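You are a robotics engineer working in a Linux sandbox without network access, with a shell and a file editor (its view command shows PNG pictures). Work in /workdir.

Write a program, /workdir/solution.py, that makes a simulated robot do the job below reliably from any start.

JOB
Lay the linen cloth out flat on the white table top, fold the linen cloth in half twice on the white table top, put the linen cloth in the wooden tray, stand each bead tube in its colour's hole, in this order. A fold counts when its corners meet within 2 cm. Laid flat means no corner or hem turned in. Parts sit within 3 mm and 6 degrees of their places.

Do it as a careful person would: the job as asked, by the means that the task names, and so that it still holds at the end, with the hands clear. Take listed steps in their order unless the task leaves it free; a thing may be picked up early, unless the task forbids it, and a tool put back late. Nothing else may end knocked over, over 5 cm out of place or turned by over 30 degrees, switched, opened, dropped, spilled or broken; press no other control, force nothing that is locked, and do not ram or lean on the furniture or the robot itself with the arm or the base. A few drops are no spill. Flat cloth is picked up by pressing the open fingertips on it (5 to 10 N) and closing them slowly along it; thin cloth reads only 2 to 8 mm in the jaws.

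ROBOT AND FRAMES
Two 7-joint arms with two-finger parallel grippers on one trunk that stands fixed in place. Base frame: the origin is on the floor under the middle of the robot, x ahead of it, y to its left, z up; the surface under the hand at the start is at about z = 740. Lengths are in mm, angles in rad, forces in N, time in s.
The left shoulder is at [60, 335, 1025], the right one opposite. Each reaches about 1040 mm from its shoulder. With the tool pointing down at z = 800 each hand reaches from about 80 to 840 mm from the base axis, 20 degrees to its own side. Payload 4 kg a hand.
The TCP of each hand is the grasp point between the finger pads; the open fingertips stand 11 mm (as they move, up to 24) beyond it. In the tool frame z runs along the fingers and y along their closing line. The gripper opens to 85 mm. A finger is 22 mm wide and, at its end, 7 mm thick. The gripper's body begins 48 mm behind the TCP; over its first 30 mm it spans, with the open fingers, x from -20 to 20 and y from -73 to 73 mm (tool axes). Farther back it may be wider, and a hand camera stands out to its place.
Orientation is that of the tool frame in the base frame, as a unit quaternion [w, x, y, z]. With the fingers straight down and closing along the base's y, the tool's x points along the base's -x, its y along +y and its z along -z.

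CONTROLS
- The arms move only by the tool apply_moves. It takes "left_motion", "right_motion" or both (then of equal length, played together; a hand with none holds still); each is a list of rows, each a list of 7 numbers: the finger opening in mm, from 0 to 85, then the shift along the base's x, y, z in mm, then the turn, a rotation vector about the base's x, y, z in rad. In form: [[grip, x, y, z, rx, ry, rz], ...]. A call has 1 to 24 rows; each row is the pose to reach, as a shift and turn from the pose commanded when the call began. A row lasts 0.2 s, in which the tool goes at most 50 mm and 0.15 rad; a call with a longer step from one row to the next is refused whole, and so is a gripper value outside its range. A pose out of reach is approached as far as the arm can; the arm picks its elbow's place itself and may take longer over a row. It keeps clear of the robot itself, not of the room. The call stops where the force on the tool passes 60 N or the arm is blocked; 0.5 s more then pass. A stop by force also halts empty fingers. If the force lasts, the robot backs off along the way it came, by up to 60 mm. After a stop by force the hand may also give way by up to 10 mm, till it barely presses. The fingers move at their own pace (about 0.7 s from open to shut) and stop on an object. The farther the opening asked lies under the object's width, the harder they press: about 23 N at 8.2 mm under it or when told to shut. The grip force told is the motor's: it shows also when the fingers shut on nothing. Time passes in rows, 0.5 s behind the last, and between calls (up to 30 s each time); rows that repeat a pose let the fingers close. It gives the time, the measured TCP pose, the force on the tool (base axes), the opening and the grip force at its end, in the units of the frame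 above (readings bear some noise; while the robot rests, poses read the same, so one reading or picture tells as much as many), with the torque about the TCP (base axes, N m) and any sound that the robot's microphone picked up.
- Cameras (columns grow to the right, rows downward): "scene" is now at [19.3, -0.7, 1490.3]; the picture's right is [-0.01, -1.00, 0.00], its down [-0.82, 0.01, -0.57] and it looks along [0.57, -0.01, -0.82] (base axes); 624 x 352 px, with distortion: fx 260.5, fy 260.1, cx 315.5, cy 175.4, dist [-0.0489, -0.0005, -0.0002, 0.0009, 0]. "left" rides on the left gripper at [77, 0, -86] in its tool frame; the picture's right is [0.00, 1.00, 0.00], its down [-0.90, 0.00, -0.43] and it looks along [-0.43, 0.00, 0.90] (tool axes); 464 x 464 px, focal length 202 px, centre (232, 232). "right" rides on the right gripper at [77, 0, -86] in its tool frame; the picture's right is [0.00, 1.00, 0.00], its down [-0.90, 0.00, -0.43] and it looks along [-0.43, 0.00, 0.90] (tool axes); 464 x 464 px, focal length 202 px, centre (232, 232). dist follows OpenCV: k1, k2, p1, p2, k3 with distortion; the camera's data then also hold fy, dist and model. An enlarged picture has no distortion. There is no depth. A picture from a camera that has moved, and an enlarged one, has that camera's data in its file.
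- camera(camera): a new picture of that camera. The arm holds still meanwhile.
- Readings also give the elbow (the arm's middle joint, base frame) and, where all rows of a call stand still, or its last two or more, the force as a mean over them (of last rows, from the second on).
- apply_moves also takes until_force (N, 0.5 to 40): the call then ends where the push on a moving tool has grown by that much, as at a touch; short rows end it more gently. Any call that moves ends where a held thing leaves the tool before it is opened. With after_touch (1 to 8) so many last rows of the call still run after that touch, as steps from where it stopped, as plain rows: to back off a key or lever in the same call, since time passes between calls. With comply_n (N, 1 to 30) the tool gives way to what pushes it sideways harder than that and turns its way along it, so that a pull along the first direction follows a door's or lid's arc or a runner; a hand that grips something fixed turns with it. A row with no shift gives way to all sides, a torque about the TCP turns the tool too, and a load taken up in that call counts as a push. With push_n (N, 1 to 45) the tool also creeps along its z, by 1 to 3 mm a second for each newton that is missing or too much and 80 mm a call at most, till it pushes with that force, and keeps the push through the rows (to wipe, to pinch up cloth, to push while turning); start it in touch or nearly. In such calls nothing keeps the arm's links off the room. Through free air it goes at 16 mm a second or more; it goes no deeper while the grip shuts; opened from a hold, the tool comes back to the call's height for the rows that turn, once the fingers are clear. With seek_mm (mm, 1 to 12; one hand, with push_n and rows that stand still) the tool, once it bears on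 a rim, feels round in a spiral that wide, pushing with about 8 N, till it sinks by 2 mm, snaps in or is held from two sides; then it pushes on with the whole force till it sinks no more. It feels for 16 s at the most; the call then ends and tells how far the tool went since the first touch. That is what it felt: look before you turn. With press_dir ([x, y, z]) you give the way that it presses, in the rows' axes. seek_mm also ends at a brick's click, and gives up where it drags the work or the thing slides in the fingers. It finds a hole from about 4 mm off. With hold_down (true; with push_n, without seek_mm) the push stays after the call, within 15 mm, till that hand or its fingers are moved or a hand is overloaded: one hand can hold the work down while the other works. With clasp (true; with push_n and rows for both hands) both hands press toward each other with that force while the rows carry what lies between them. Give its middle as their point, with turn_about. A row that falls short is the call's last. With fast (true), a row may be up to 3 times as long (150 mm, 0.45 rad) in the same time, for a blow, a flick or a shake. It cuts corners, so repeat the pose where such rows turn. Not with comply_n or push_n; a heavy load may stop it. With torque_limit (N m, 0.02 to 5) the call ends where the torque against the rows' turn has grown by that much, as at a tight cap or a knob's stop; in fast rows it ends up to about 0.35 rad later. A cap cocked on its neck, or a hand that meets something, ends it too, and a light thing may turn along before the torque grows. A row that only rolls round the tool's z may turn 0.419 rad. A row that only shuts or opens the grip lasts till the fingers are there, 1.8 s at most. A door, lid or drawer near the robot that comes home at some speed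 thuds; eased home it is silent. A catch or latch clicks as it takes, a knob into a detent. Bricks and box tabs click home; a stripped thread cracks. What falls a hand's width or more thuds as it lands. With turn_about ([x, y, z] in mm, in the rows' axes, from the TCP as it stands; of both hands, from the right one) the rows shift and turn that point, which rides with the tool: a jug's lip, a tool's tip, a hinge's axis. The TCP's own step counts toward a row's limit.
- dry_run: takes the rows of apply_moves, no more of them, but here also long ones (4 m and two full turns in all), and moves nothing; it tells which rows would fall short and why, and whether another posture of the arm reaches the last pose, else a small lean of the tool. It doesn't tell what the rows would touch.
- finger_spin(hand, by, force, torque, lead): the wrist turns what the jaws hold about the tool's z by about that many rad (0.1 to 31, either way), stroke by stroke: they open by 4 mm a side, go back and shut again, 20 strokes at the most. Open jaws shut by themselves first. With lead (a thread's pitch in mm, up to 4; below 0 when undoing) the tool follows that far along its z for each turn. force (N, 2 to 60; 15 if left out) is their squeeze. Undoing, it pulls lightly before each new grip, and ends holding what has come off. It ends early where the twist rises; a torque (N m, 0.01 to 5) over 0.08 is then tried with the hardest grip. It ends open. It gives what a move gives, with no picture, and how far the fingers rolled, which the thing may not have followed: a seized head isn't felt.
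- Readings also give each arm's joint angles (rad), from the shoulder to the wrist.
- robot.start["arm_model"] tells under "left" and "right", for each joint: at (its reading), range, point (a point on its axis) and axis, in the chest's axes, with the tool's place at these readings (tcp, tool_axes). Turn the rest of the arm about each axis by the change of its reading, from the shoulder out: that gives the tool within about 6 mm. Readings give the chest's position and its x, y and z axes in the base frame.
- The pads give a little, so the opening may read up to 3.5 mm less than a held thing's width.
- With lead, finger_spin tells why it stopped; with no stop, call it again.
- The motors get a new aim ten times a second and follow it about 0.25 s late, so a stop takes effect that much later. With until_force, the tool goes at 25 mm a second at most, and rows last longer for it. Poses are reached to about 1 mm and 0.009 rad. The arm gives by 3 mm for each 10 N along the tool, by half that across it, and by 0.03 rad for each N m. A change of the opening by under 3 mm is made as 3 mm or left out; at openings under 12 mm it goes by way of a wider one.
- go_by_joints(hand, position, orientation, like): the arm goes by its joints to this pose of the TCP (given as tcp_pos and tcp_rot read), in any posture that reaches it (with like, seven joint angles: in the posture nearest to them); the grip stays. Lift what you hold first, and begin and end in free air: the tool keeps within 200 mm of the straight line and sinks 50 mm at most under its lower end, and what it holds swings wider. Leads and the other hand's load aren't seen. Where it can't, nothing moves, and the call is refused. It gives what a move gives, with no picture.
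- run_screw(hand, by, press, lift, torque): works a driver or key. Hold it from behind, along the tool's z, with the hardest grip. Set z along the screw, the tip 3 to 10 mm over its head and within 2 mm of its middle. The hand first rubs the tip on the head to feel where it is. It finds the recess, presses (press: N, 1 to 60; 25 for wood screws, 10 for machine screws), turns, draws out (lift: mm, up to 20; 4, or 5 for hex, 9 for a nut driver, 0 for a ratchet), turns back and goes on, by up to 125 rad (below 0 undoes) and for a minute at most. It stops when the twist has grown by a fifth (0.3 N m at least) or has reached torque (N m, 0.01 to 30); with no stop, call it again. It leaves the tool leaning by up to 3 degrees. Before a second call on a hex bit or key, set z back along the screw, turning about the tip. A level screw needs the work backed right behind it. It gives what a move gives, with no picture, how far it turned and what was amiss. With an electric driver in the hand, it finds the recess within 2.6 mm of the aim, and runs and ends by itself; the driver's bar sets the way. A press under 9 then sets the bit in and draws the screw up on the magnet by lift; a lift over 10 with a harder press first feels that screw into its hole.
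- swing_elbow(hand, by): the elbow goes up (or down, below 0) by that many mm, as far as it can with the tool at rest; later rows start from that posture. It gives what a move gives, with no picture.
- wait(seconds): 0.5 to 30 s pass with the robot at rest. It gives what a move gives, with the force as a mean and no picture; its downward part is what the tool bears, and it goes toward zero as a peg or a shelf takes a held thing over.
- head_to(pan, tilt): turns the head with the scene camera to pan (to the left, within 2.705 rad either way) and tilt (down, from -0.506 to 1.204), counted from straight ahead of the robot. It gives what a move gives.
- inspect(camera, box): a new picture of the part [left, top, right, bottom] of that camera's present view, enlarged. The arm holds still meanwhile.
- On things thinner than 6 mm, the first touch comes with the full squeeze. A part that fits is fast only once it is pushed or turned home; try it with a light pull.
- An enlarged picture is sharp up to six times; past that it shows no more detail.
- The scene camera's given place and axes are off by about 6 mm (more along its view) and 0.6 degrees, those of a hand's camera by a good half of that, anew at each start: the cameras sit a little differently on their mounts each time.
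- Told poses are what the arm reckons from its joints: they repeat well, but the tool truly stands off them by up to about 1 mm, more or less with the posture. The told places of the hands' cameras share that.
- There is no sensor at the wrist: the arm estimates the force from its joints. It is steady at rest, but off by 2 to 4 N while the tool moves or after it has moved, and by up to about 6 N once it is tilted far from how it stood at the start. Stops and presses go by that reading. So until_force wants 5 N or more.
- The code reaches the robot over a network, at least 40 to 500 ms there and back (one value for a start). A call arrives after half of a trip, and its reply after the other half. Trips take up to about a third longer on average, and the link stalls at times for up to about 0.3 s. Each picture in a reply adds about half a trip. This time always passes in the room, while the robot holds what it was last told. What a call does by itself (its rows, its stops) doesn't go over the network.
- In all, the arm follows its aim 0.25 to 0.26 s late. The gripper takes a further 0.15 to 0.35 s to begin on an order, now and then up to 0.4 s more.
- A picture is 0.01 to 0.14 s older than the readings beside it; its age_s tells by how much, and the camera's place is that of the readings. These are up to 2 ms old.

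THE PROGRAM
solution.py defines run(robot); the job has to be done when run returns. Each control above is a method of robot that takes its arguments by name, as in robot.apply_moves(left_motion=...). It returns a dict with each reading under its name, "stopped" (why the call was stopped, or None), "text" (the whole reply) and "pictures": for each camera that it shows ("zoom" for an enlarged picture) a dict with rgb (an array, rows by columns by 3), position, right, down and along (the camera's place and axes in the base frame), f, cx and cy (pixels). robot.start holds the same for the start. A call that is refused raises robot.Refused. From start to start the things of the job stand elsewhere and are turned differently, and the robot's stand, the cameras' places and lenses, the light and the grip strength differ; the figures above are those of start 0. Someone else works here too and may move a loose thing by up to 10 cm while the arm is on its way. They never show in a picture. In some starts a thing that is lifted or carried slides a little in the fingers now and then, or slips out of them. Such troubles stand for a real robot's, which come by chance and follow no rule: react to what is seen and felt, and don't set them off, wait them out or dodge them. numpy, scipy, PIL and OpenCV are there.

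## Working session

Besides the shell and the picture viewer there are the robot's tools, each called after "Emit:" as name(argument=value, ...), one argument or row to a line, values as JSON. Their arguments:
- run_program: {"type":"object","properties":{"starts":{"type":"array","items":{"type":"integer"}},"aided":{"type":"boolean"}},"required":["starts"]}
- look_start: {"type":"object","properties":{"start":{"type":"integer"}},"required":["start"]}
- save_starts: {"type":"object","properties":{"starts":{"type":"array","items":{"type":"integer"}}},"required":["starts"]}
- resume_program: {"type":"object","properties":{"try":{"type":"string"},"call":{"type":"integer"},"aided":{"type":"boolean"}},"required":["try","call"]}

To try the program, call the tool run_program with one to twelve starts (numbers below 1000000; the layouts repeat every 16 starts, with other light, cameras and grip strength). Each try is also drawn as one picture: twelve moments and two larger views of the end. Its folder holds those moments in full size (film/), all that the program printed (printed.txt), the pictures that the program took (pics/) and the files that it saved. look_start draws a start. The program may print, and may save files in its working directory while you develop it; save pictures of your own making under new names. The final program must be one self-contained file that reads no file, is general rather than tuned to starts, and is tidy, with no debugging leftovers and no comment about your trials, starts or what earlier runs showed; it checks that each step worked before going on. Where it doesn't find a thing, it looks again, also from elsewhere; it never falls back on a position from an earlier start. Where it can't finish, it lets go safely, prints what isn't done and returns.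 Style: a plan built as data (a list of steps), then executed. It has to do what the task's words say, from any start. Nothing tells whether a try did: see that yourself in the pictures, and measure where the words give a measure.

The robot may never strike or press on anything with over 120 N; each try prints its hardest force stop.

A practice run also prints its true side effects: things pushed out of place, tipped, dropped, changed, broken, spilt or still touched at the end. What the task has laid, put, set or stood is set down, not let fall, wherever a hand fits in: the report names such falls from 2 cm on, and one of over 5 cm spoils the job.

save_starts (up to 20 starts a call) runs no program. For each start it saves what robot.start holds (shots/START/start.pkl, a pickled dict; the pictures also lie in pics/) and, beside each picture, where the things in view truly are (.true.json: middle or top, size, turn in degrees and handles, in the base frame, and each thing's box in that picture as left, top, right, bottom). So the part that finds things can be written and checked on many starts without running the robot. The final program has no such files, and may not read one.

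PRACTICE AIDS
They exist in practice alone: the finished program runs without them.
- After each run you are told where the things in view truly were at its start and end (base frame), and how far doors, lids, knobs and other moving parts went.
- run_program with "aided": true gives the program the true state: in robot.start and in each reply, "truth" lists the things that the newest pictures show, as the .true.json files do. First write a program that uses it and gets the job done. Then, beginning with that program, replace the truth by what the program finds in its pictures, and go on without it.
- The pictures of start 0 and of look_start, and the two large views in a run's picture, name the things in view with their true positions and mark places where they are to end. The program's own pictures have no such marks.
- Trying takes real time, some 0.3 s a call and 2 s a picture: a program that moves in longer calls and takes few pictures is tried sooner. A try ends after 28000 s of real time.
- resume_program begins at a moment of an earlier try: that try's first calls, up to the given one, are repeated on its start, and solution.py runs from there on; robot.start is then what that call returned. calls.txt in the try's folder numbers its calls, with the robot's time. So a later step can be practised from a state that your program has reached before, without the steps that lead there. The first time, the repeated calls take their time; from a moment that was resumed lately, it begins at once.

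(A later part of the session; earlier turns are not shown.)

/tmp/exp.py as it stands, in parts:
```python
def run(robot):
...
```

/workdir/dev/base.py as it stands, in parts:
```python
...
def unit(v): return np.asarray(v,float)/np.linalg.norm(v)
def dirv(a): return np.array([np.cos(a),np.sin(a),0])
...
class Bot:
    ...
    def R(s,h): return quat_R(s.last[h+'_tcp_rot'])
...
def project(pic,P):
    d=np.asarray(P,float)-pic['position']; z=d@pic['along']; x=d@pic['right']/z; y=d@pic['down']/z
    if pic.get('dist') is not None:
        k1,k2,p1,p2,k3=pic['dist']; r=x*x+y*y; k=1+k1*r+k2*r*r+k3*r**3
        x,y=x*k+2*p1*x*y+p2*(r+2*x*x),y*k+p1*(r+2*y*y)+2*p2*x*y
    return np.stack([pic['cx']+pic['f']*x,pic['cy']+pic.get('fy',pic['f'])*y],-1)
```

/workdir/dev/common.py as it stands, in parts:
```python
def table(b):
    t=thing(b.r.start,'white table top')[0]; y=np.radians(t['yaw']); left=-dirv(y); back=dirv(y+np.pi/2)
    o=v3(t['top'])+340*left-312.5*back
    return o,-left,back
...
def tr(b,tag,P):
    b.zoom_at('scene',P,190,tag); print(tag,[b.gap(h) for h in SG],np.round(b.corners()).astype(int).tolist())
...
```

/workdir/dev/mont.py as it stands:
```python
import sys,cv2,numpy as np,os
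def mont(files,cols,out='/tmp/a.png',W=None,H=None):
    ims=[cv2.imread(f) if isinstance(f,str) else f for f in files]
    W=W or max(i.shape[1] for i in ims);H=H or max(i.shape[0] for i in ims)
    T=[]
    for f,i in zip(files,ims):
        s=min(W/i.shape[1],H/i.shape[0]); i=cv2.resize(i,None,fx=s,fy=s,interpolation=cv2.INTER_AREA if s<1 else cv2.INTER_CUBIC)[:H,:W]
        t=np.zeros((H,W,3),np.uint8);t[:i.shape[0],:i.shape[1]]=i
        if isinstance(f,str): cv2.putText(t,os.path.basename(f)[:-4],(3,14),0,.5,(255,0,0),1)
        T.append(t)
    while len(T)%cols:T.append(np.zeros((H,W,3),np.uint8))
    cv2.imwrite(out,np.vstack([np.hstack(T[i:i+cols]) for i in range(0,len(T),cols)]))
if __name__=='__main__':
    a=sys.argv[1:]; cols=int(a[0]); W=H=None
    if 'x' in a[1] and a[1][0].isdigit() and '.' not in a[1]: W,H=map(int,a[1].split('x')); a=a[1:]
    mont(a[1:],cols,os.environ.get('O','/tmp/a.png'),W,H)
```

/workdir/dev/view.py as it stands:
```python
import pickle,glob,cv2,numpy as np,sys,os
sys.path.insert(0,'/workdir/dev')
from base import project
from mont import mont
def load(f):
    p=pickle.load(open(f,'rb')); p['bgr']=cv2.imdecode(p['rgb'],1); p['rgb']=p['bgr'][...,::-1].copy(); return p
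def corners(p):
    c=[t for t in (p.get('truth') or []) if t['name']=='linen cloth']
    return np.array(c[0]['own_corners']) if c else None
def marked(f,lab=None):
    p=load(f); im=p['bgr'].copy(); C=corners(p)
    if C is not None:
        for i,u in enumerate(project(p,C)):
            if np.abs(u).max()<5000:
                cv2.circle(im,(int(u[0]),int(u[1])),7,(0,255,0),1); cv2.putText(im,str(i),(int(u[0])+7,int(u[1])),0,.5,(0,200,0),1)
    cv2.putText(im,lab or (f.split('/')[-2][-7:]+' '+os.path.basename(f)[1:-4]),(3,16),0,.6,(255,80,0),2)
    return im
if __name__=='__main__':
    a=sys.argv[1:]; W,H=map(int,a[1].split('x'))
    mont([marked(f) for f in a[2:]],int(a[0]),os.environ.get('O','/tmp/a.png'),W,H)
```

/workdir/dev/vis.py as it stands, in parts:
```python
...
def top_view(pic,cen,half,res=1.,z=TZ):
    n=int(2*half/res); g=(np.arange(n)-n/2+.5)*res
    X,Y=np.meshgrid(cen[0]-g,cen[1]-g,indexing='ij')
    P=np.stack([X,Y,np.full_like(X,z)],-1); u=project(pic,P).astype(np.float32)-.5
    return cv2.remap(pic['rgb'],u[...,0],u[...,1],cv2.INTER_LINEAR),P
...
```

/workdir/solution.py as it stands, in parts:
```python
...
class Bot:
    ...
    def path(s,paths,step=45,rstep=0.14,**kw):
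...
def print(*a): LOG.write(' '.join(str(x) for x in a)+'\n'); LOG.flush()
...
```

View /tmp/a.png

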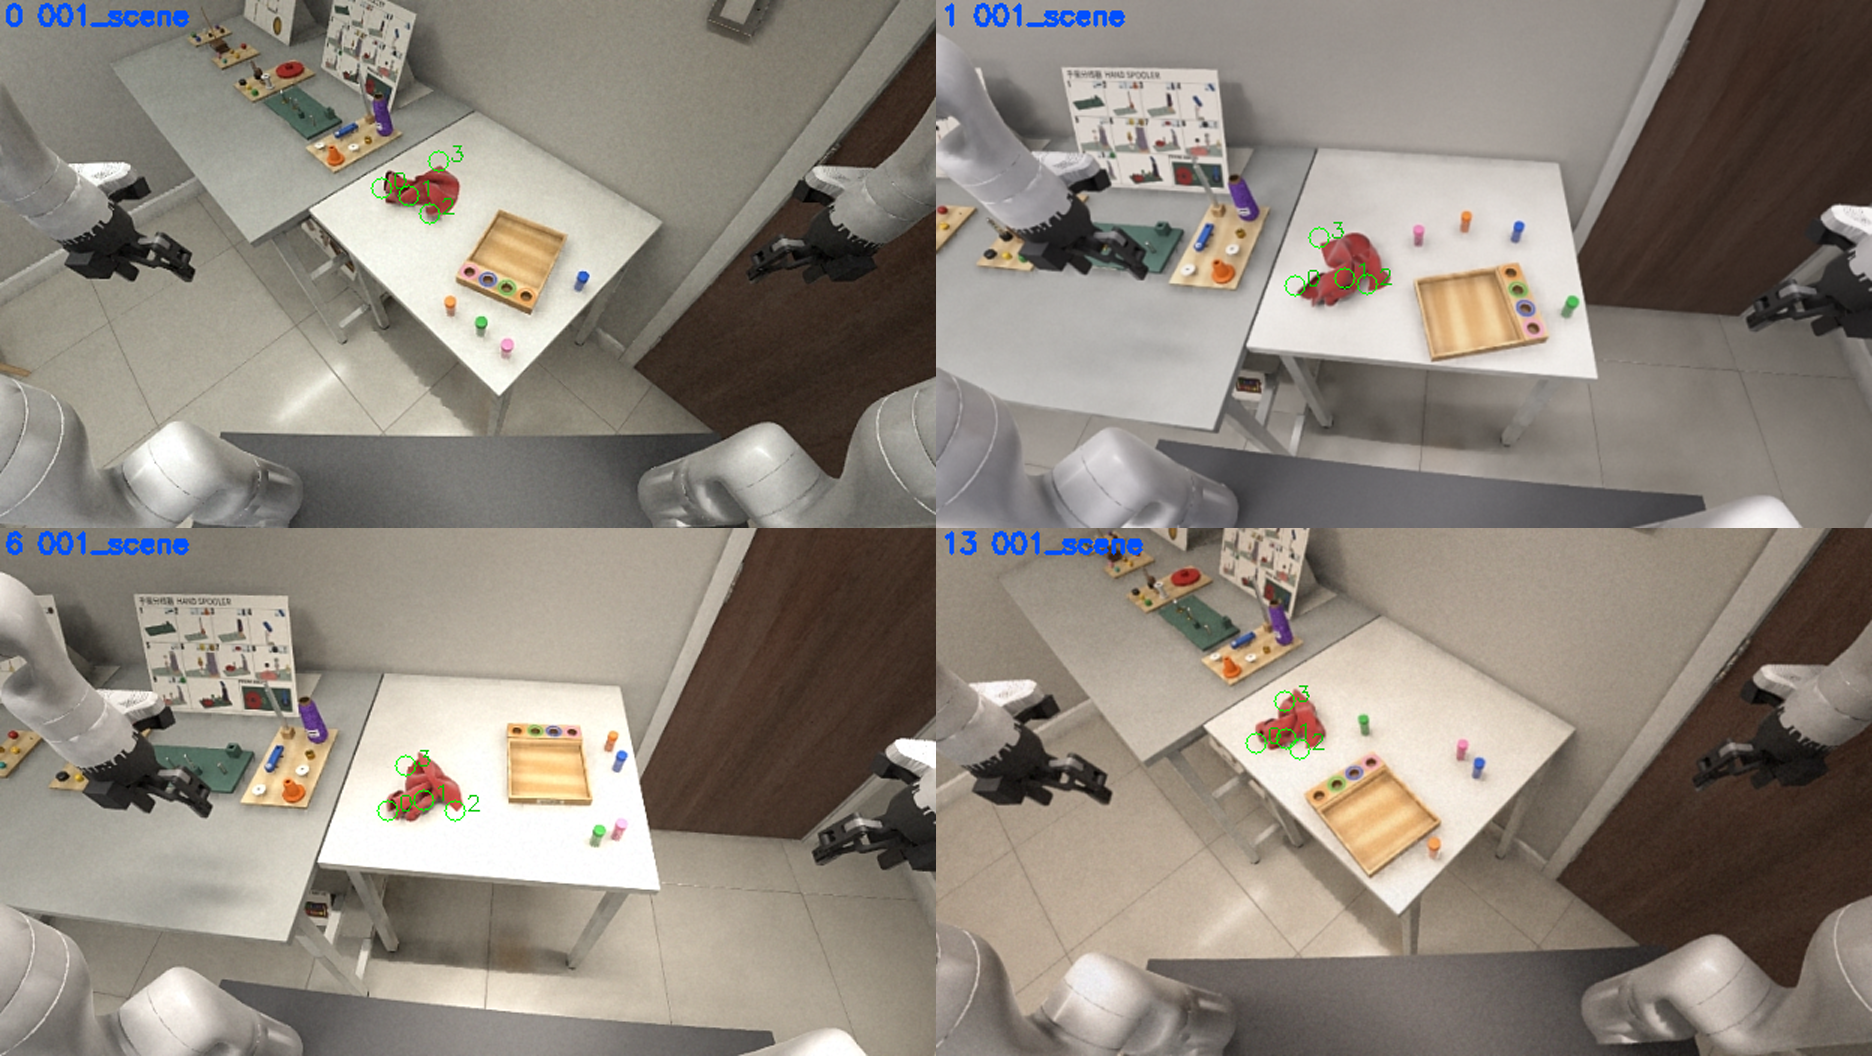

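```bash
cd /workdir; sed -n '/^def run/,$p' data/1/solution.py; cat data/1/calls.txt | cut -c1-160 | head -8; python3 - <<'E'
import sys; sys.path.insert(0,'dev')
from view import *
p=load('data/1/d002_table.pkl')
print({k:v for k,v in p.items() if k not in('rgb','bgr','truth','read')},p['rgb'].shape)
p=load('data/1/d006_holesz.pkl')
print({k:v for k,v in p.items() if k not in('rgb','bgr','truth','read')},p['rgb'].shape)
p=load('data/1/d005_holes.pkl')
print({k:v for k,v in p.items() if k not in('rgb','bgr','truth','read')},p['rgb'].shape, p['read'])
E
python3 dev/view.py 4 464x464 data/1/d002_table.pkl data/1/d005_holes.pkl data/1/d006_holesz.pkl data/1/d011_tube.pkl data/6/d003_wide.pkl data/6/d004_heap.pkl data/6/d008_holesz.pkl data/13/d011_tube.pkl
```

```text
def run(robot):
    b=Bot2(robot); b.truth=robot.start['truth']; T0=robot.start['truth']
    b.parkq=lambda h:pose([330,SG[h]*470,1000],0,(.1,0))
    b.home('left'); b.home('right'); b.cam('scene','scene')
    o,rt,bk=table(b); cen=o+340*rt+312*bk; pic=robot.start['pictures']['scene']
    u=project(pic,np.array([o,o+680*rt,o+625*bk,o+680*rt+625*bk])); b.zoom('scene',[max(0,u[:,0].min()-25),max(0,u[:,1].min()-25),min(624,u[:,0].max()+25),min(352,u[:,1].max()+25)],'table')
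    c=v3(np.array([t for t in T0 if t['name']=='linen cloth'][0]['centre']),740); h='left'; r=radial(h,c)
    for a in np.arange(0.15,1,.03):
        q=pose(UP,r,a*dirv(r)); R=rot_of(q); q[:3]=c-240*R[:,2]-50*R[:,0]
        if reach(h,q)<690: break
    b.go({h:[q]}); b.cam(h,'wide'); b.zoom_at(h,c,150,'heap'); b.go({h:[b.parkq(h)]})
    T=[t for t in T0 if t['name']=='wooden tray']; top=v3([t for t in T if 'top' in t][0]['top'],768); mid=v3([t for t in T if 'centre' in t][0]['centre'],768); c=top+unit(mid-top)*114; h='right'; r=radial(h,c)
    for k,dy in enumerate((0,-1.3,1.3)):
        q=leaning(h,v3(c-30*dirv(r+dy),880),r+dy,lim=700); b.go({h:[q]}); b.cam(h,'holes'); b.zoom_at(h,c,100,'holesz')
    t=[t for t in T0 if t['name']=='bead tube'][0]; c=v3(t['centre'],796); r=radial(h,c)
    q=leaning(h,v3(c-10*dirv(r),860),r,lim=700); b.go({h:[at(q,z=900),q]}); b.zoom_at(h,c-[0,0,15],50,'tube')
1 6.2 s go_by_joints
2 12.5 s go_by_joints
3 12.7 s camera
4 13.0 s inspect
5 16.0 s apply_moves
6 16.1 s camera
7 16.5 s inspect
8 19.4 s apply_moves
{'position': array([  20.8,    7.2, 1492.8]), 'right': array([ 0.0934, -0.9956,  0.    ]), 'down': array([-0.7995, -0.075 , -0.596 ]), 'along': array([ 0.5934,  0.0557, -0.803 ]), 'f': 581.8, 'cx': 304.7, 'cy': 24.0, 'age_s': 0.047} (350, 624, 3)
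{'position': array([ 548.8, -160.7,  989.6]), 'right': array([ 3.390e-01, -9.408e-01,  4.000e-04]), 'down': array([-0.8488, -0.3058,  0.4312]), 'along': array([-0.4056, -0.1465, -0.9022]), 'f': 510.4, 'cx': 234.5, 'cy': 356.8, 'age_s': 0.053} (464, 464, 3)
{'position': array([ 548.8, -160.8,  989.7]), 'right': array([ 3.389e-01, -9.408e-01,  5.000e-04]), 'down': array([-0.849 , -0.3056,  0.431 ]), 'along': array([-0.4053, -0.1465, -0.9023]), 'f': 202.4, 'cx': 232.0, 'cy': 232.0, 'age_s': 0.032} (464, 464, 3) {'stopped': None, 'clock': 22.7, 'left_tcp_pos': [328.5, 468.1, 1024.0], 'left_tcp_rot': [0.001, 0.999, 0.001, 0.054], 'left_ft_force': [-0.3, 0.8, -0.6], 'left_torque': [-0.17, -0.02, -0.06], 'left_finger_gap': 85.1, 'left_grasp_force': 0.3, 'left_joint angles': [-0.859, -0.042, -0.307, 1.979, -0.079, 1.112, 0.581], 'left_elbow': [43.1, 319.0, 1445.0], 'right_tcp_pos': [475.6, -187.3, 904.0], 'right_tcp_rot': [0.0, 0.985, 0.172, 0.0], 'right_ft_force': [-0.8, 2.3, 0.4], 'right_torque': [-0.38, -0.05, -0.06], 'right_finger_gap': 85.1, 'right_grasp_force': 0.1, 'right_joint angles': [-0.131, 0.567, -0.691, 1.731, 0.419, 0.998, -0.37], 'right_elbow': [280.0, -366.0, 1382.2], "right joints allow a turn about the tool's z of": [4.189, -4.014], 'chest position': [-0.0, -0.1, 1024.8], 'chest axes': [[1.0, 0.0, 0.0], [0.0, 1.0, 0.0], [0.0, 0.0, 1.0]], 'head pan, tilt': [0.094, 0.932]}
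```

View /tmp/a.png

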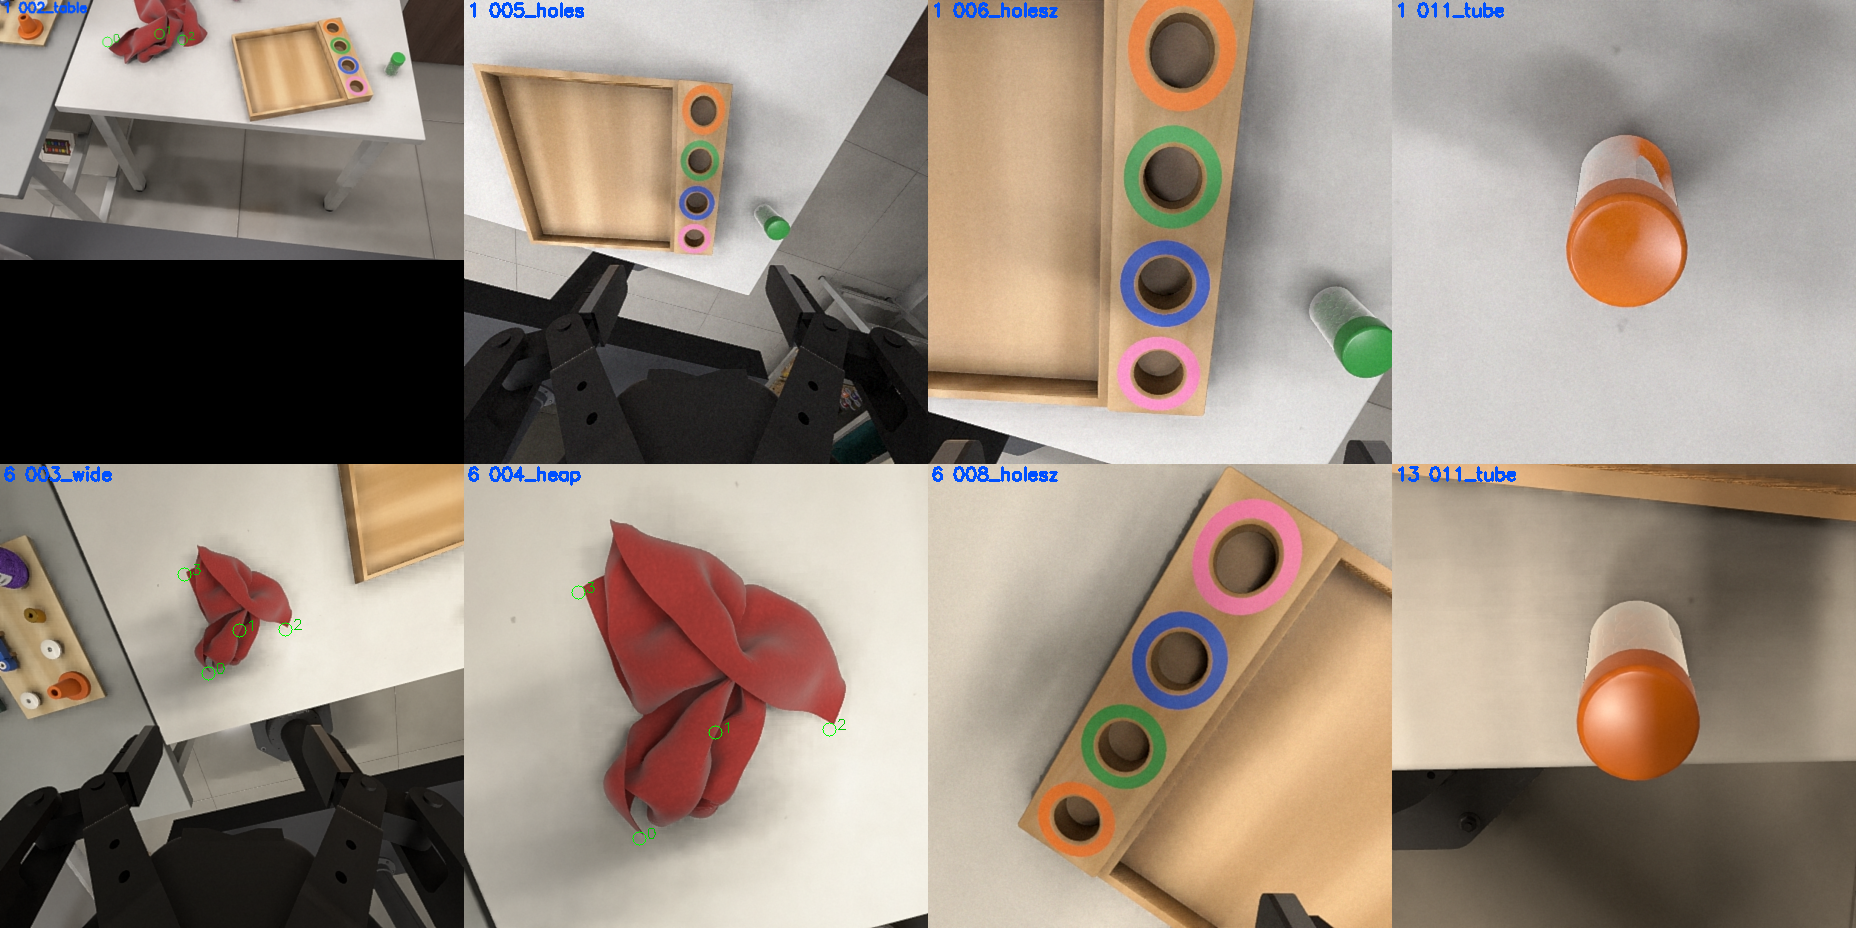

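```bash
cd /workdir; python3 - <<'E'
import sys; sys.path.insert(0,'dev')
from view import *
from base import *
S=pickle.load(open('shots/1/start.pkl','rb')); pic=S['pictures']['scene']
print({k:v for k,v in pic.items() if k!='rgb'},pic['rgb'].shape)
p=load('data/1/d001_scene.pkl')
t=[t for t in p['truth'] if t['name']=='white table top'][0]
y=np.radians(t['yaw']); left=-dirv(y); back=dirv(y+np.pi/2); o=np.array([*t['top'][:2],0])+340*left-312.5*back; rt=-left;bk=back
for z in (0,740):
    o[2]=z; print(project(pic,np.array([o,o+680*rt,o+625*bk,o+680*rt+625*bk])).round())
E
```

```text
{'position': array([  20.8,    7.2, 1492.8]), 'right': array([ 0.0938, -0.9956,  0.    ]), 'down': array([-0.7995, -0.0753, -0.596 ]), 'along': array([ 0.5933,  0.0559, -0.803 ]), 'f': 276.7, 'cx': 315.5, 'cy': 175.4, 'fy': 276.3, 'dist': array([-0.0489, -0.0005, -0.0002,  0.0009,  0.    ]), 'model': 'radial', 'age_s': 0.015} (352, 624, 3)
[[253. 289.]
 [386. 302.]
 [275. 190.]
 [381. 198.]]
[[209. 225.]
 [439. 245.]
 [255.  95.]
 [413. 105.]]
```

```bash
cd /workdir; python3 - <<'E'
import sys,glob,os; sys.path.insert(0,'dev')
import pickle,numpy as np
for d in sorted(glob.glob('runs/*_start*')):
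    fs=sorted(glob.glob(d+'/d*.pkl')); prev={}; out=[]
    for f in fs:
        p=pickle.load(open(f,'rb'))
        T=p.get('truth') or []
        cur={}
        for t in T:
            if 'centre' in t and t['name'] in('wooden tray','bead tube'): cur.setdefault(t['name'],[]).append(np.array(t['centre']))
        for n,L in cur.items():
            for c in L:
                old=prev.setdefault(n,[])
                if not any(np.linalg.norm(c-o)<8 for o in old):
                    if len(old)>=(1 if n=='wooden tray' else 4): out.append((os.path.basename(f)[:-4],n,c.tolist(),round(p['read']['clock']),np.round(p['read']['right_tcp_pos']).tolist(),[o.tolist() for o in old][:1] if n=='wooden tray' else ''))
                    old.append(c)
    if out: print(d,out[:2])
E
grep -il "moved\|someone" runs/*/printed.txt | head; cat runs/016_start1/printed.txt | head -20
```

```text
runs/006_start7 [('d005_top', 'wooden tray', [631.0, -65.0, 754.0], 90, [426.0, -200.0, 1003.0], [[543.0, -72.0, 754.0]])]
```

```bash
mkdir -p /workdir/src; cd /workdir; cat > /tmp/t1.py <<'E'
import sys,glob; sys.path.insert(0,'dev')
from view import *
from base import *
exec(open('dev/vis.py').read())
ims=[]
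for k in (1,6,13,0):
    p=load(f'data/{k}/d006_holesz.pkl'); p0=load(f'data/{k}/d001_scene.pkl')
    T=[t for t in p0['truth'] if t['name']=='wooden tray']; top=np.array([t for t in T if 'top' in t][0]['top']); mid=np.array([t for t in T if 'centre' in t][0]['centre'])
    u=unit((mid-top)[:2]); c=top[:2]+114*u
    im,P=top_view(p,c,115,.5,768); ims.append(im[...,::-1])
    f=im.astype(np.float32); v=f.min(2); w=np.median(f[v>np.percentile(v,80)],axis=0)
    hsv=cv2.cvtColor(f/w,cv2.COLOR_RGB2HSV); 
    h=hsv[...,0][hsv[...,1]>.25]; H=np.histogram(h,np.arange(0,361,5))[0]
    print(k,w,[(i*5,int(n),round(float(np.median(hsv[...,1][(hsv[...,1]>.25)&(hsv[...,0]//5==i)])),2)) for i,n in enumerate(H) if n>300])
cv2.imwrite('/tmp/a.png',np.hstack(ims))
E
python3 /tmp/t1.py
```

```text
1 [215. 212. 209.] [(20, 3299, 0.66), (25, 16088, 0.34), (30, 56942, 0.34), (35, 687, 0.35), (120, 641, 0.43), (125, 3008, 0.47), (130, 463, 0.43), (225, 2054, 0.61), (325, 1856, 0.4), (330, 376, 0.38)]
6 [209. 198. 181.] [(20, 3432, 0.64), (25, 11521, 0.32), (30, 64167, 0.33), (35, 2139, 0.27), (120, 468, 0.43), (125, 1431, 0.45), (225, 1984, 0.6), (330, 2040, 0.43)]
13 [223. 196. 166.] [(25, 4110, 0.47), (30, 34689, 0.34), (35, 42227, 0.32), (130, 1929, 0.42), (220, 475, 0.75), (225, 1826, 0.65), (325, 2030, 0.45)]
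0 [237. 220. 202.] [(20, 3048, 0.69), (25, 7390, 0.37), (30, 55742, 0.4), (35, 897, 0.37), (115, 505, 0.4), (120, 977, 0.45), (125, 1568, 0.44), (225, 2418, 0.54), (320, 1285, 0.32), (325, 813, 0.33)]
```

View /tmp/a.png

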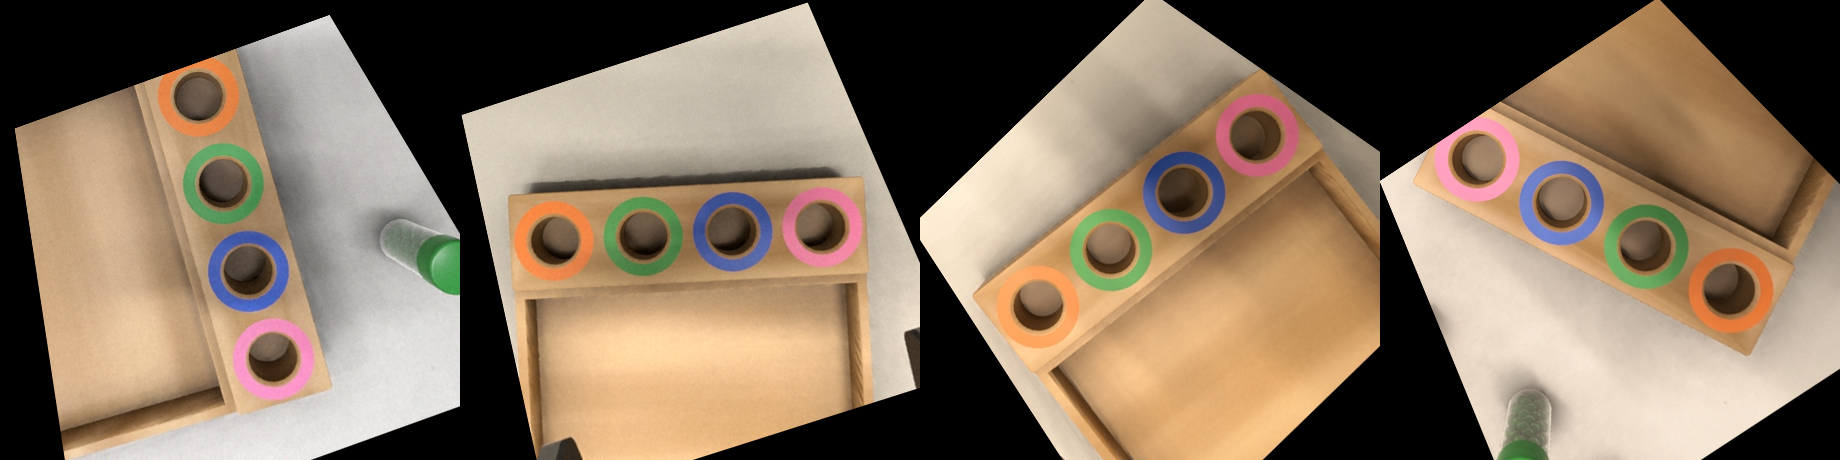

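```bash
cd /workdir; cat > src/a_head.py <<'E'
"""Lay a cloth flat, fold it twice, put it in the tray, and stand the bead tubes in their holes.

Lengths are in mm and angles in rad, in the robot's base frame. The file goes from geometry over
pictures and arm moves to the skills of the job; PLAN, at the end, lists the steps that run() executes.
"""
from dataclasses import dataclass

import cv2
import numpy as np
from scipy.ndimage import gaussian_filter1d, map_coordinates
from scipy.optimize import least_squares
from scipy.spatial.transform import Rotation

# The robot.
HANDS = ("left", "right")
SIDE = {"left": 1, "right": -1}
SHOULDER = {"left": np.array([60., 335., 1025.]), "right": np.array([60., -335., 1025.])}
TIP_BEYOND_TCP = 24.
WRIST_BEHIND_TIP = 333.5
EASY_REACH, FULL_REACH = 680., 710.       # from shoulder to wrist
CAMERA_ON_TOOL = np.array([77., 0., -86.])

# The things of the job.
TABLE_Z = 740.
TABLE_SIZE = (680., 625.)
CLOTH_SIDE = 274.
TRAY_SIZE = (234., 184.)
TRAY_INNER = 174.
TRAY_FLOOR_Z, TRAY_RIM_Z, RACK_Z = 745., 768., 764.
HOLE_PITCH, HOLES_FROM_TRAY = 45., 114.
RING_RADII = (14., 20.)
CAP_RADIUS, TUBE_HEIGHT = 12., 56.
HUES = {"orange": 23., "green": 127., "blue": 227., "pink": 328.}


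class Trouble(Exception):
    """A step did not come out as it should."""


E
cat > src/b_geom.py <<'E'
# ---------------------------------------------------------------- geometry

def norm(v):
    return float(np.linalg.norm(v))


def unit(v):
    return np.asarray(v, float) / max(norm(v), 1e-9)


def heading(angle):
    return np.array([np.cos(angle), np.sin(angle)])


def bearing(v):
    return float(np.arctan2(v[1], v[0]))


def left_of(v):
    return np.array([-v[1], v[0]])


def cross(a, b):
    return a[..., 0] * b[..., 1] - a[..., 1] * b[..., 0]


def wrap(angle):
    return (angle + np.pi) % (2 * np.pi) - np.pi


def at_height(p, z):
    p = np.asarray(p, float)[..., :2]
    return np.concatenate([p, np.full(p.shape[:-1] + (1,), float(z))], -1)


def turn(vector):
    return Rotation.from_rotvec(vector).as_matrix()


def turn_between(start, end):
    return Rotation.from_matrix(end @ start.T).as_rotvec()


def fit_line(points):
    """A point and the direction of the line through the points; strays count little."""
    weights = np.ones(len(points))
    for _ in range(6):
        middle = weights @ points / weights.sum()
        direction = np.linalg.svd((points - middle) * np.sqrt(weights)[:, None], full_matrices=False)[2][0]
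        weights = 1 / (1 + (cross(points - middle, direction) / 1.5) ** 2) ** 2
    return middle, direction * np.sign(direction @ (points[-1] - points[0]))


def meeting(line_a, line_b):
    (p, u), (q, v) = line_a, line_b
    return p + u * cross(q - p, v) / (cross(u, v) or 1e-9)


def fit_circle(points, guess, radius):
    """Middle and radius of the circle through the points, and the share of them that lie on it."""
    def misses(x):
        return np.linalg.norm(points - x[:2], axis=1) - x[2]
    fit = least_squares(misses, [*guess, radius], loss="cauchy", f_scale=.25)
    return fit.x[:2], fit.x[2], float(np.mean(np.abs(misses(fit.x)) < .6))


def polygon_area(points):
    return abs(cross(points, np.roll(points, -1, 0)).sum()) / 2


@dataclass
class Table:
    """The white top, by its near left corner and the ways to the right and to the back."""
    corner: np.ndarray
    back: np.ndarray

    @property
    def right(self):
        return -left_of(self.back)

    def point(self, across, depth):
        return self.corner + across * self.right + depth * self.back

    def place(self, p):
        d = np.asarray(p)[..., :2] - self.corner
        return np.stack([d @ self.right, d @ self.back], -1)

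    def holds(self, p, margin=0.):
        place = self.place(p)
        return np.all((place > margin) & (place < np.array(TABLE_SIZE) - margin), -1)

    def outline(self):
        return np.array([self.point(a * TABLE_SIZE[0], b * TABLE_SIZE[1]) for a in (0, 1) for b in (0, 1)])


@dataclass
class Tray:
    """The tray, by the middle of its well, the way from there to its rack, and the rack's holes."""
    middle: np.ndarray
    to_rack: np.ndarray
    holes: dict

    def distance(self, p):
        """How far points lie outside the tray's footprint; below zero inside."""
        d = np.asarray(p)[..., :2] - self.middle - self.to_rack * (TRAY_SIZE[0] - TRAY_SIZE[1]) / 2
        over = np.abs(np.stack([d @ self.to_rack, d @ left_of(self.to_rack)], -1)) - np.array(TRAY_SIZE) / 2
        return np.linalg.norm(np.maximum(over, 0), axis=-1) + np.minimum(over.max(-1), 0)


E
cat > src/c_picture.py <<'E'
# ---------------------------------------------------------------- pictures

class View:
    """A picture with its camera; mount is a correction of the camera's place and axes, in its own axes."""

    def __init__(self, picture, mount=np.zeros(6)):
        told = np.stack([picture["right"], picture["down"], picture["along"]], 1)
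        self.picture = picture
        self.position = picture["position"] + told @ mount[:3]
        self.axes = told @ turn(mount[3:])
        self.focal = np.array([picture["f"], picture.get("fy", picture["f"])])
        self.centre = np.array([picture["cx"], picture["cy"]])
        self.size = np.array(picture["rgb"].shape[1::-1])

    def pixel(self, p):
        d = (np.asarray(p, float) - self.position) @ self.axes
        flat = d[..., :2] / np.maximum(d[..., 2:], 1.)
        if self.picture.get("dist") is not None:
            k1, k2 = self.picture["dist"][:2]
            r2 = np.minimum((flat ** 2).sum(-1, keepdims=True), 3.)
            flat = flat * (1 + k1 * r2 + k2 * r2 ** 2)
        return self.centre + self.focal * flat

    def shows(self, p):
        pixel = self.pixel(p)
        return np.all((pixel > 2) & (pixel < self.size - 2), -1)

    def relevel(self, p, z_from, z_to):
        """Where the ray through a point at one height meets another height."""
        eye = self.position
        return eye[:2] + (np.asarray(p) - eye[:2]) * (eye[2] - z_to) / (eye[2] - z_from)

    def sample(self, points):
        pixel = self.pixel(points).astype(np.float32) - .5
        return cv2.remap(self.balanced(), pixel[..., 0], pixel[..., 1], cv2.INTER_LINEAR)

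    def balanced(self):
        """The colours, scaled so that the table top comes out white."""
        if not hasattr(self, "_balanced"):
            rgb = cv2.GaussianBlur(self.picture["rgb"].astype(np.float32), (0, 0), .6) + 3
            darkest = rgb.min(2)
            self._balanced = rgb / np.median(rgb[darkest >= np.percentile(darkest, 88)], axis=0)
        return self._balanced

    def from_above(self, middle, half, z, step=1.):
        """The level plane at height z as seen from straight above, and the place of each of its pixels."""
        ticks = np.arange(-half, half + step / 2, step)
        places = np.stack(np.meshgrid(middle[0] + ticks, middle[1] + ticks, indexing="ij"), -1)
        return self.sample(at_height(places, z)), places


def tint(image, hue, width=14.):
    """How strongly each pixel shows this hue: its saturation, fading as its own hue differs."""
    hsv = cv2.cvtColor(image, cv2.COLOR_RGB2HSV)
    off = (hsv[..., 0] - hue + 180) % 360 - 180
    return hsv[..., 1] * np.exp(-(off / width) ** 4) * (hsv[..., 2] > .1)


def cloth_mask(image):
    red, green, blue = np.moveaxis(image, -1, 0)
    return (red > 1.3 * green) & (red > 1.25 * blue) & (np.abs(green - blue) < .2 * (red - np.minimum(green, blue)))


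def opened(mask, size):
    return cv2.morphologyEx(mask.astype(np.uint8), cv2.MORPH_OPEN, disc(size))


def closed(mask, size):
    return cv2.morphologyEx(mask.astype(np.uint8), cv2.MORPH_CLOSE, disc(size))


def disc(size):
    return cv2.getStructuringElement(cv2.MORPH_ELLIPSE, (size, size))


def blobs(mask, places):
    """The places of the pixels of each connected part of the mask, the largest first."""
    count, labels, stats, _ = cv2.connectedComponentsWithStats(mask.astype(np.uint8))
    return [places[labels == 1 + k] for k in np.argsort(-stats[1:, cv2.CC_STAT_AREA])[:12]]


def rim_points(view, middle, z, radii, hue, angles):
    """Where a colour ends, going outward from the middle along each of these bearings."""
    steps = np.arange(*radii, .2)
    ways = np.stack([np.cos(angles), np.sin(angles)], -1)
    colours = view.sample(at_height(middle + ways[:, None] * steps[:, None], z))
    shares = colours / np.maximum(colours.sum(-1, keepdims=True), 1e-3)
    fall = -gaussian_filter1d(shares, 2, axis=1, order=1)
    own = np.median(shares[:, :4].reshape(-1, 3), 0) - np.median(shares[:, -4:].reshape(-1, 3), 0)
    edge = (fall @ own).argmax(1)
    coloured = tint(colours, hue, 20)[np.arange(len(angles)), np.maximum(edge - 8, 0)] > .15
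    return (middle + ways * steps[edge, None])[coloured & (edge > 2) & (edge < len(steps) - 3)]


E
cat > src/d_things.py <<'E'
# ---------------------------------------------------------------- finding the table, the tray and the tubes

def find_table(view):
    """The bright rectangle of the table's size whose edges stand out best."""
    step, half = 4., 700.
    middle = np.array([650., 0.])
    image, places = view.from_above(middle, half, TABLE_Z, step)
    seen = view.shows(at_height(places, TABLE_Z))
    light = np.where(seen, np.minimum(image.min(2), 1.1), np.nan).astype(np.float32)
    wide, deep = (int(round(size / step / 2)) for size in TABLE_SIZE)
    centre = (half / step, half / step)
    best = (0., None)
    for degrees in np.arange(-89, 90, 1.):
        spun = cv2.warpAffine(light, cv2.getRotationMatrix2D(centre, -degrees, 1), light.shape, borderValue=np.nan)
        score = 0
        for axis, offset, window in ((0, deep, (2 * wide, 1)), (1, wide, (1, 2 * deep))):
            rise = np.clip(np.nan_to_num(np.roll(spun, -1, axis) - np.roll(spun, 1, axis)), -.15, .15)
            rise, slack = cv2.blur(rise, window), np.ones((3, 3), np.uint8)
            score = score + np.roll(cv2.dilate(rise, slack), offset, axis) + np.roll(cv2.dilate(-rise, slack), -offset, axis)
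        score = cv2.GaussianBlur(score * cv2.blur(np.nan_to_num(spun), (2 * wide, 2 * deep)), (0, 0), 1)
        if score.max() > best[0]:
            depth, leftward = np.array(np.unravel_index(score.argmax(), score.shape)) * step - half
            back = heading(np.radians(degrees))
            corner = middle + (depth - TABLE_SIZE[1] / 2) * back + (leftward + TABLE_SIZE[0] / 2) * left_of(back)
            best = (score.max(), Table(corner, back))
    return best[1] if best[0] > .2 else None


def refine_table(view, table):
    """The table again, from a near view of its front and left edges."""
    lines = []
    offsets = np.arange(-30, 30, .5)
    for along, inward in ((table.right, table.back), (table.back, table.right)):
        feet = table.corner + np.arange(35, 420, 4)[:, None] * along
        points = feet[:, None] + offsets[:, None] * inward
        light = view.sample(at_height(points, TABLE_Z)).min(2)
        rise = gaussian_filter1d(light, 2, axis=1, order=1)
        edge = rise.argmax(1)
        good = view.shows(at_height(points, TABLE_Z)).all(1) & (rise.max(1) > .03) & (light[:, -8:].min(1) > .6)
        if good.sum() < 20:
            return table
        lines.append(fit_line(points[np.arange(len(feet)), edge][good]))
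    back = unit(left_of(lines[0][1]) + lines[1][1])
    if abs(lines[0][1] @ lines[1][1]) > .04 or back @ table.back < .995:
        return table
    return Table(meeting((lines[0][0], -left_of(back)), (lines[1][0], back)), back)


def find_rings(view, middle, half):
    """The middle of each coloured ring of the rack that shows well."""
    image, places = view.from_above(middle, half, RACK_Z)
    inner, outer = RING_RADII
    radius = np.hypot(*np.mgrid[-24:25, -24:25])
    band, beside = (radius > inner) & (radius < outer), (radius < inner - 1) | (radius > outer + 1) & (radius < outer + 4)
    pattern = (band / band.sum() - beside / beside.sum()).astype(np.float32)
    rings = {}
    for colour, hue in HUES.items():
        match = cv2.filter2D(tint(image, hue), -1, pattern)
        if match.max() < .07:
            continue
        guess = places[np.unravel_index(match.argmax(), match.shape)]
        rim = rim_points(view, guess, RACK_Z, (outer - 3.5, outer + 3.5), hue, np.linspace(0, 2 * np.pi, 72, endpoint=False))
        if len(rim) >= 30:
            centre, size, share = fit_circle(rim, guess, outer)
            if abs(size - outer) < 1.5 and share * len(rim) >= 26:
                rings[colour] = centre
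    return rings


def find_tray(view, middle, half):
    """The tray, from the rings of its rack; the well lies on the side where the wood is."""
    rings = find_rings(view, middle, half)
    ranks = {colour: rank - 1.5 for rank, colour in enumerate(HUES)}
    if len(rings) < 2:
        return None
    rank, seen = np.array([ranks[colour] for colour in rings]), np.array(list(rings.values()))
    row = unit((rank - rank.mean()) @ seen)
    rack = seen.mean(0) - rank.mean() * HOLE_PITCH * row
    if np.abs(rack + rank[:, None] * HOLE_PITCH * row - seen).max() > 4:
        return None
    holes = {colour: rack + ranks[colour] * HOLE_PITCH * row for colour in HUES}
    return Tray(rack - HOLES_FROM_TRAY * left_of(row), left_of(row), holes)


E
cat > dev/load.py <<'E'
import sys,glob,pickle,os,time
sys.path.insert(0,'/workdir/dev')
from view import load
from mont import mont
for _f in sorted(glob.glob('/workdir/src/[a-z]_*.py')): exec(compile(open(_f).read(),_f,'exec'))
def tru(p,n): return [t for t in p['truth'] if t['name']==n]
def true_table(p):
    t=tru(p,'white table top')[0]; y=np.radians(t['yaw']); back=heading(y+np.pi/2)
    return Table(np.array(t['top'][:2])+340*left_of(back)-312.5*back,back)
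def true_tray(p):
    T=tru(p,'wooden tray'); top=np.array([t for t in T if 'top' in t][0]['top'][:2]); c=[t for t in T if 'centre' in t][0]; mid=np.array(c['centre'][:2])
    y=np.radians(c['yaw']); u=max((heading(y+k*np.pi/2) for k in range(4)),key=lambda u:u@(mid-top))
    return Tray((top+mid-25*u)/2,u,{})
np.set_printoptions(precision=1,suppress=True,linewidth=200)
E
cat > /tmp/t1.py <<'E'
exec(open('dev/load.py').read())
for k in range(16):
    p=load(f'data/{k}/d001_scene.pkl'); T=true_table(p); t0=time.time(); t=find_table(View(p)); dt=time.time()-t0
    w=load(f'data/{k}/d003_wide.pkl'); t2=refine_table(View(w),t)
    tt=true_tray(p); tr=find_tray(View(p),t.point(340,312),420)
    print(k,'%.1fs'%dt,T.place(t.corner),round(np.degrees(bearing(t.back)-bearing(T.back)),1),'|',T.place(t2.corner),round(np.degrees(bearing(t2.back)-bearing(T.back)),1),'|',None if tr is None else (tr.middle-tt.middle,round(np.degrees(wrap(bearing(tr.to_rack)-bearing(tt.to_rack))),1)),list(find_rings(View(p),t.point(340,312),420)),[len(find_rings(View(load(f'data/{k}/d{i:03d}_holesz.pkl')),tt.middle+114*tt.to_rack,130)) for i in(6,8,10)])
E
python3 /tmp/t1.py
```

```text
0 0.8s [ 4.9 -4.9] -1.0 | [ 0.2 -0.2] 0.0 | None [] [2, 3, 3]
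1 0.9s [  7. -22.] 0.0 | [-2.7 -0.9] 0.5 | None [] [4, 4, 4]
2 0.9s [15.6 -8.7] 0.0 | [15.6 -8.7] 0.0 | None [] [4, 4, 4]
3 0.9s [-19. -13.] 0.0 | [-4.9 -4.4] 0.3 | None [] [4, 4, 4]
4 0.7s [-6.   8.4] -1.0 | [-3.4 -4.7] -0.2 | None ['orange'] [4, 4, 4]
5 1.1s [  6.2 -25. ] 1.0 | [ -5.5 -10. ] 0.3 | None [] [4, 4, 4]
6 1.0s [ 7. -4.] 0.0 | [-0.2 -1.6] -0.0 | None [] [4, 4, 4]
7 0.9s [-1. -2.] 0.0 | [-8.9 -1.7] -0.0 | None [] [4, 4, 4]
8 0.7s [5. 8.] 0.0 | [-4.9 -0.3] 0.2 | None [] [4, 4, 4]
9 0.8s [  7. -14.] 0.0 | [-4.3 -5. ] 0.1 | None [] [4, 4, 4]
10 1.0s [3. 2.] 0.0 | [-6.1 -4.8] -0.2 | None [] [4, 4, 4]
11 1.0s [ 9. -3.] 0.0 | [-8.  -8.4] -0.1 | None [] [4, 4, 4]
12 0.7s [7. 5.] 0.0 | [-4.2 -6.8] 0.3 | None [] [4, 4, 4]
13 0.9s [ 6.5 10.2] -1.0 | [-11.1  -6.1] -0.4 | None [] [4, 4, 4]
14 1.0s [ 0.1 -7.6] 1.0 | [-3.3 -0.2] -0.1 | None [] [4, 4, 4]
15 0.9s [1. 0.] 0.0 | [-6.  -3.2] -0.0 | None [] [4, 4, 4]
```

```bash
cd /workdir; cat > /tmp/t1.py <<'E'
exec(open('dev/load.py').read())
np.set_printoptions(precision=2)
def rays(v,rings): return {c:(at_height(p,RACK_Z)-v.position)@v.axes for c,p in rings.items()}
D=[]
for k in range(16):
    p=load(f'data/{k}/d001_scene.pkl'); tt=true_tray(p); obs=[]; rad=[]
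    for i in (6,8,10):
        v=View(load(f'data/{k}/d{i:03d}_holesz.pkl')); R=find_rings(v,tt.middle+114*tt.to_rack,130)
        for c,r in rays(v,R).items():
            obs.append((v.position,v.axes,list(HUES).index(c)-1.5,r))
            rim=rim_points(v,R[c],RACK_Z,(16.5,23.5),HUES[c],np.linspace(0,6.28,72)); rad.append(fit_circle(rim,R[c],20)[1])
    D.append((tt,obs,np.mean(rad)))
def res(x,obs,z,pitch):
    out=[]
    for pos,ax,rank,r in obs:
        e=pos+ax@x[:3]; d=ax@turn(x[3:6])@r; q=e[:2]+d[:2]*(z-e[2])/d[2]
        out+=list((q-x[6:8]-rank*pitch*heading(x[8]))/.3)
    return np.r_[out,x[:3]/2.5,x[3:6]/.005]
def fit(tt,obs,z,pitch):
    c=tt.middle+114*tt.to_rack
    return least_squares(res,np.r_[np.zeros(6),c,bearing(tt.to_rack)-np.pi/2],args=(obs,z,pitch))
for z in (760,762,764,766,768):
    print(z,[round(sum(fit(tt,obs,z,pitch).cost for tt,obs,_ in D)) for pitch in (44,44.5,45,45.5,46,46.5)])
for tt,obs,rad in D:
    f=fit(tt,obs,764,45.); x=f.x; d=x[6:8]-tt.middle
    print(x[:3],np.degrees(x[3:6]),'rms',round(np.sqrt(np.mean(f.fun[:-6]**2))*.3,2),np.array([d@tt.to_rack,d@left_of(tt.to_rack)]),round(rad,2))
E
python3 /tmp/t1.py
```

```text
760 [11374, 11526, 11697, 11886, 12094, 12321]
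762 [11292, 11456, 11640, 11842, 12063, 12303]
764 [11220, 11398, 11594, 11809, 12043, 12295]
766 [11160, 11351, 11560, 11787, 12034, 12299]
768 [11111, 11314, 11536, 11776, 12035, 12313]
[-1.63 -2.61 15.48] [-0.02 -0.1  -0.03] rms 0.13 [115.65  -0.26] 21.41
[-0.19 -2.22  6.43] [ 0.04 -0.02 -0.01] rms 0.03 [116.9    0.74] 20.55
[ 2.22 -3.17  8.41] [0.08 0.17 0.05] rms 0.06 [116.75   0.27] 20.78
[ 0.06 -5.51 11.98] [ 0.14 -0.03  0.  ] rms 0.09 [116.44   1.11] 21.23
[ 3.05 -0.15 11.89] [-0.19  0.14  0.02] rms 0.07 [118.4    0.21] 20.96
[-0.33  0.19  9.8 ] [-0.06  0.06  0.04] rms 0.06 [117.75  -0.45] 20.75
[ 0.95 -4.67  1.27] [ 0.37 -0.08 -0.1 ] rms 0.12 [117.68   0.92] 20.16
[ 3.37 -1.5  10.94] [-0.08  0.17  0.03] rms 0.07 [118.03   0.1 ] 20.91
[2.1  1.4  8.69] [-0.12  0.16  0.08] rms 0.11 [118.18  -2.06] 20.61
[ 3.4  -2.7   0.75] [ 0.13  0.1  -0.05] rms 0.11 [117.73   0.12] 20.09
[-1.78 -3.06  8.29] [ 0.03 -0.14 -0.04] rms 0.07 [116.45   1.01] 20.76
[ 0.43 -2.51 12.08] [ 0.08 -0.05 -0.03] rms 0.08 [115.66   0.68] 21.12
[ 0.35 -2.85 -4.21] [0.17 0.03 0.01] rms 0.04 [117.05  -1.4 ] 19.73
[-4.05  6.02  1.74] [0.43 0.3  0.71] rms 9.27 [115.87  -5.93] 20.92
[-0.59 -3.47  7.31] [0.13 0.01 0.01] rms 0.06 [115.49   1.61] 20.69
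[-1.45 -1.51  6.02] [ 0.06 -0.11 -0.04] rms 0.05 [117.86   0.54] 20.5
```

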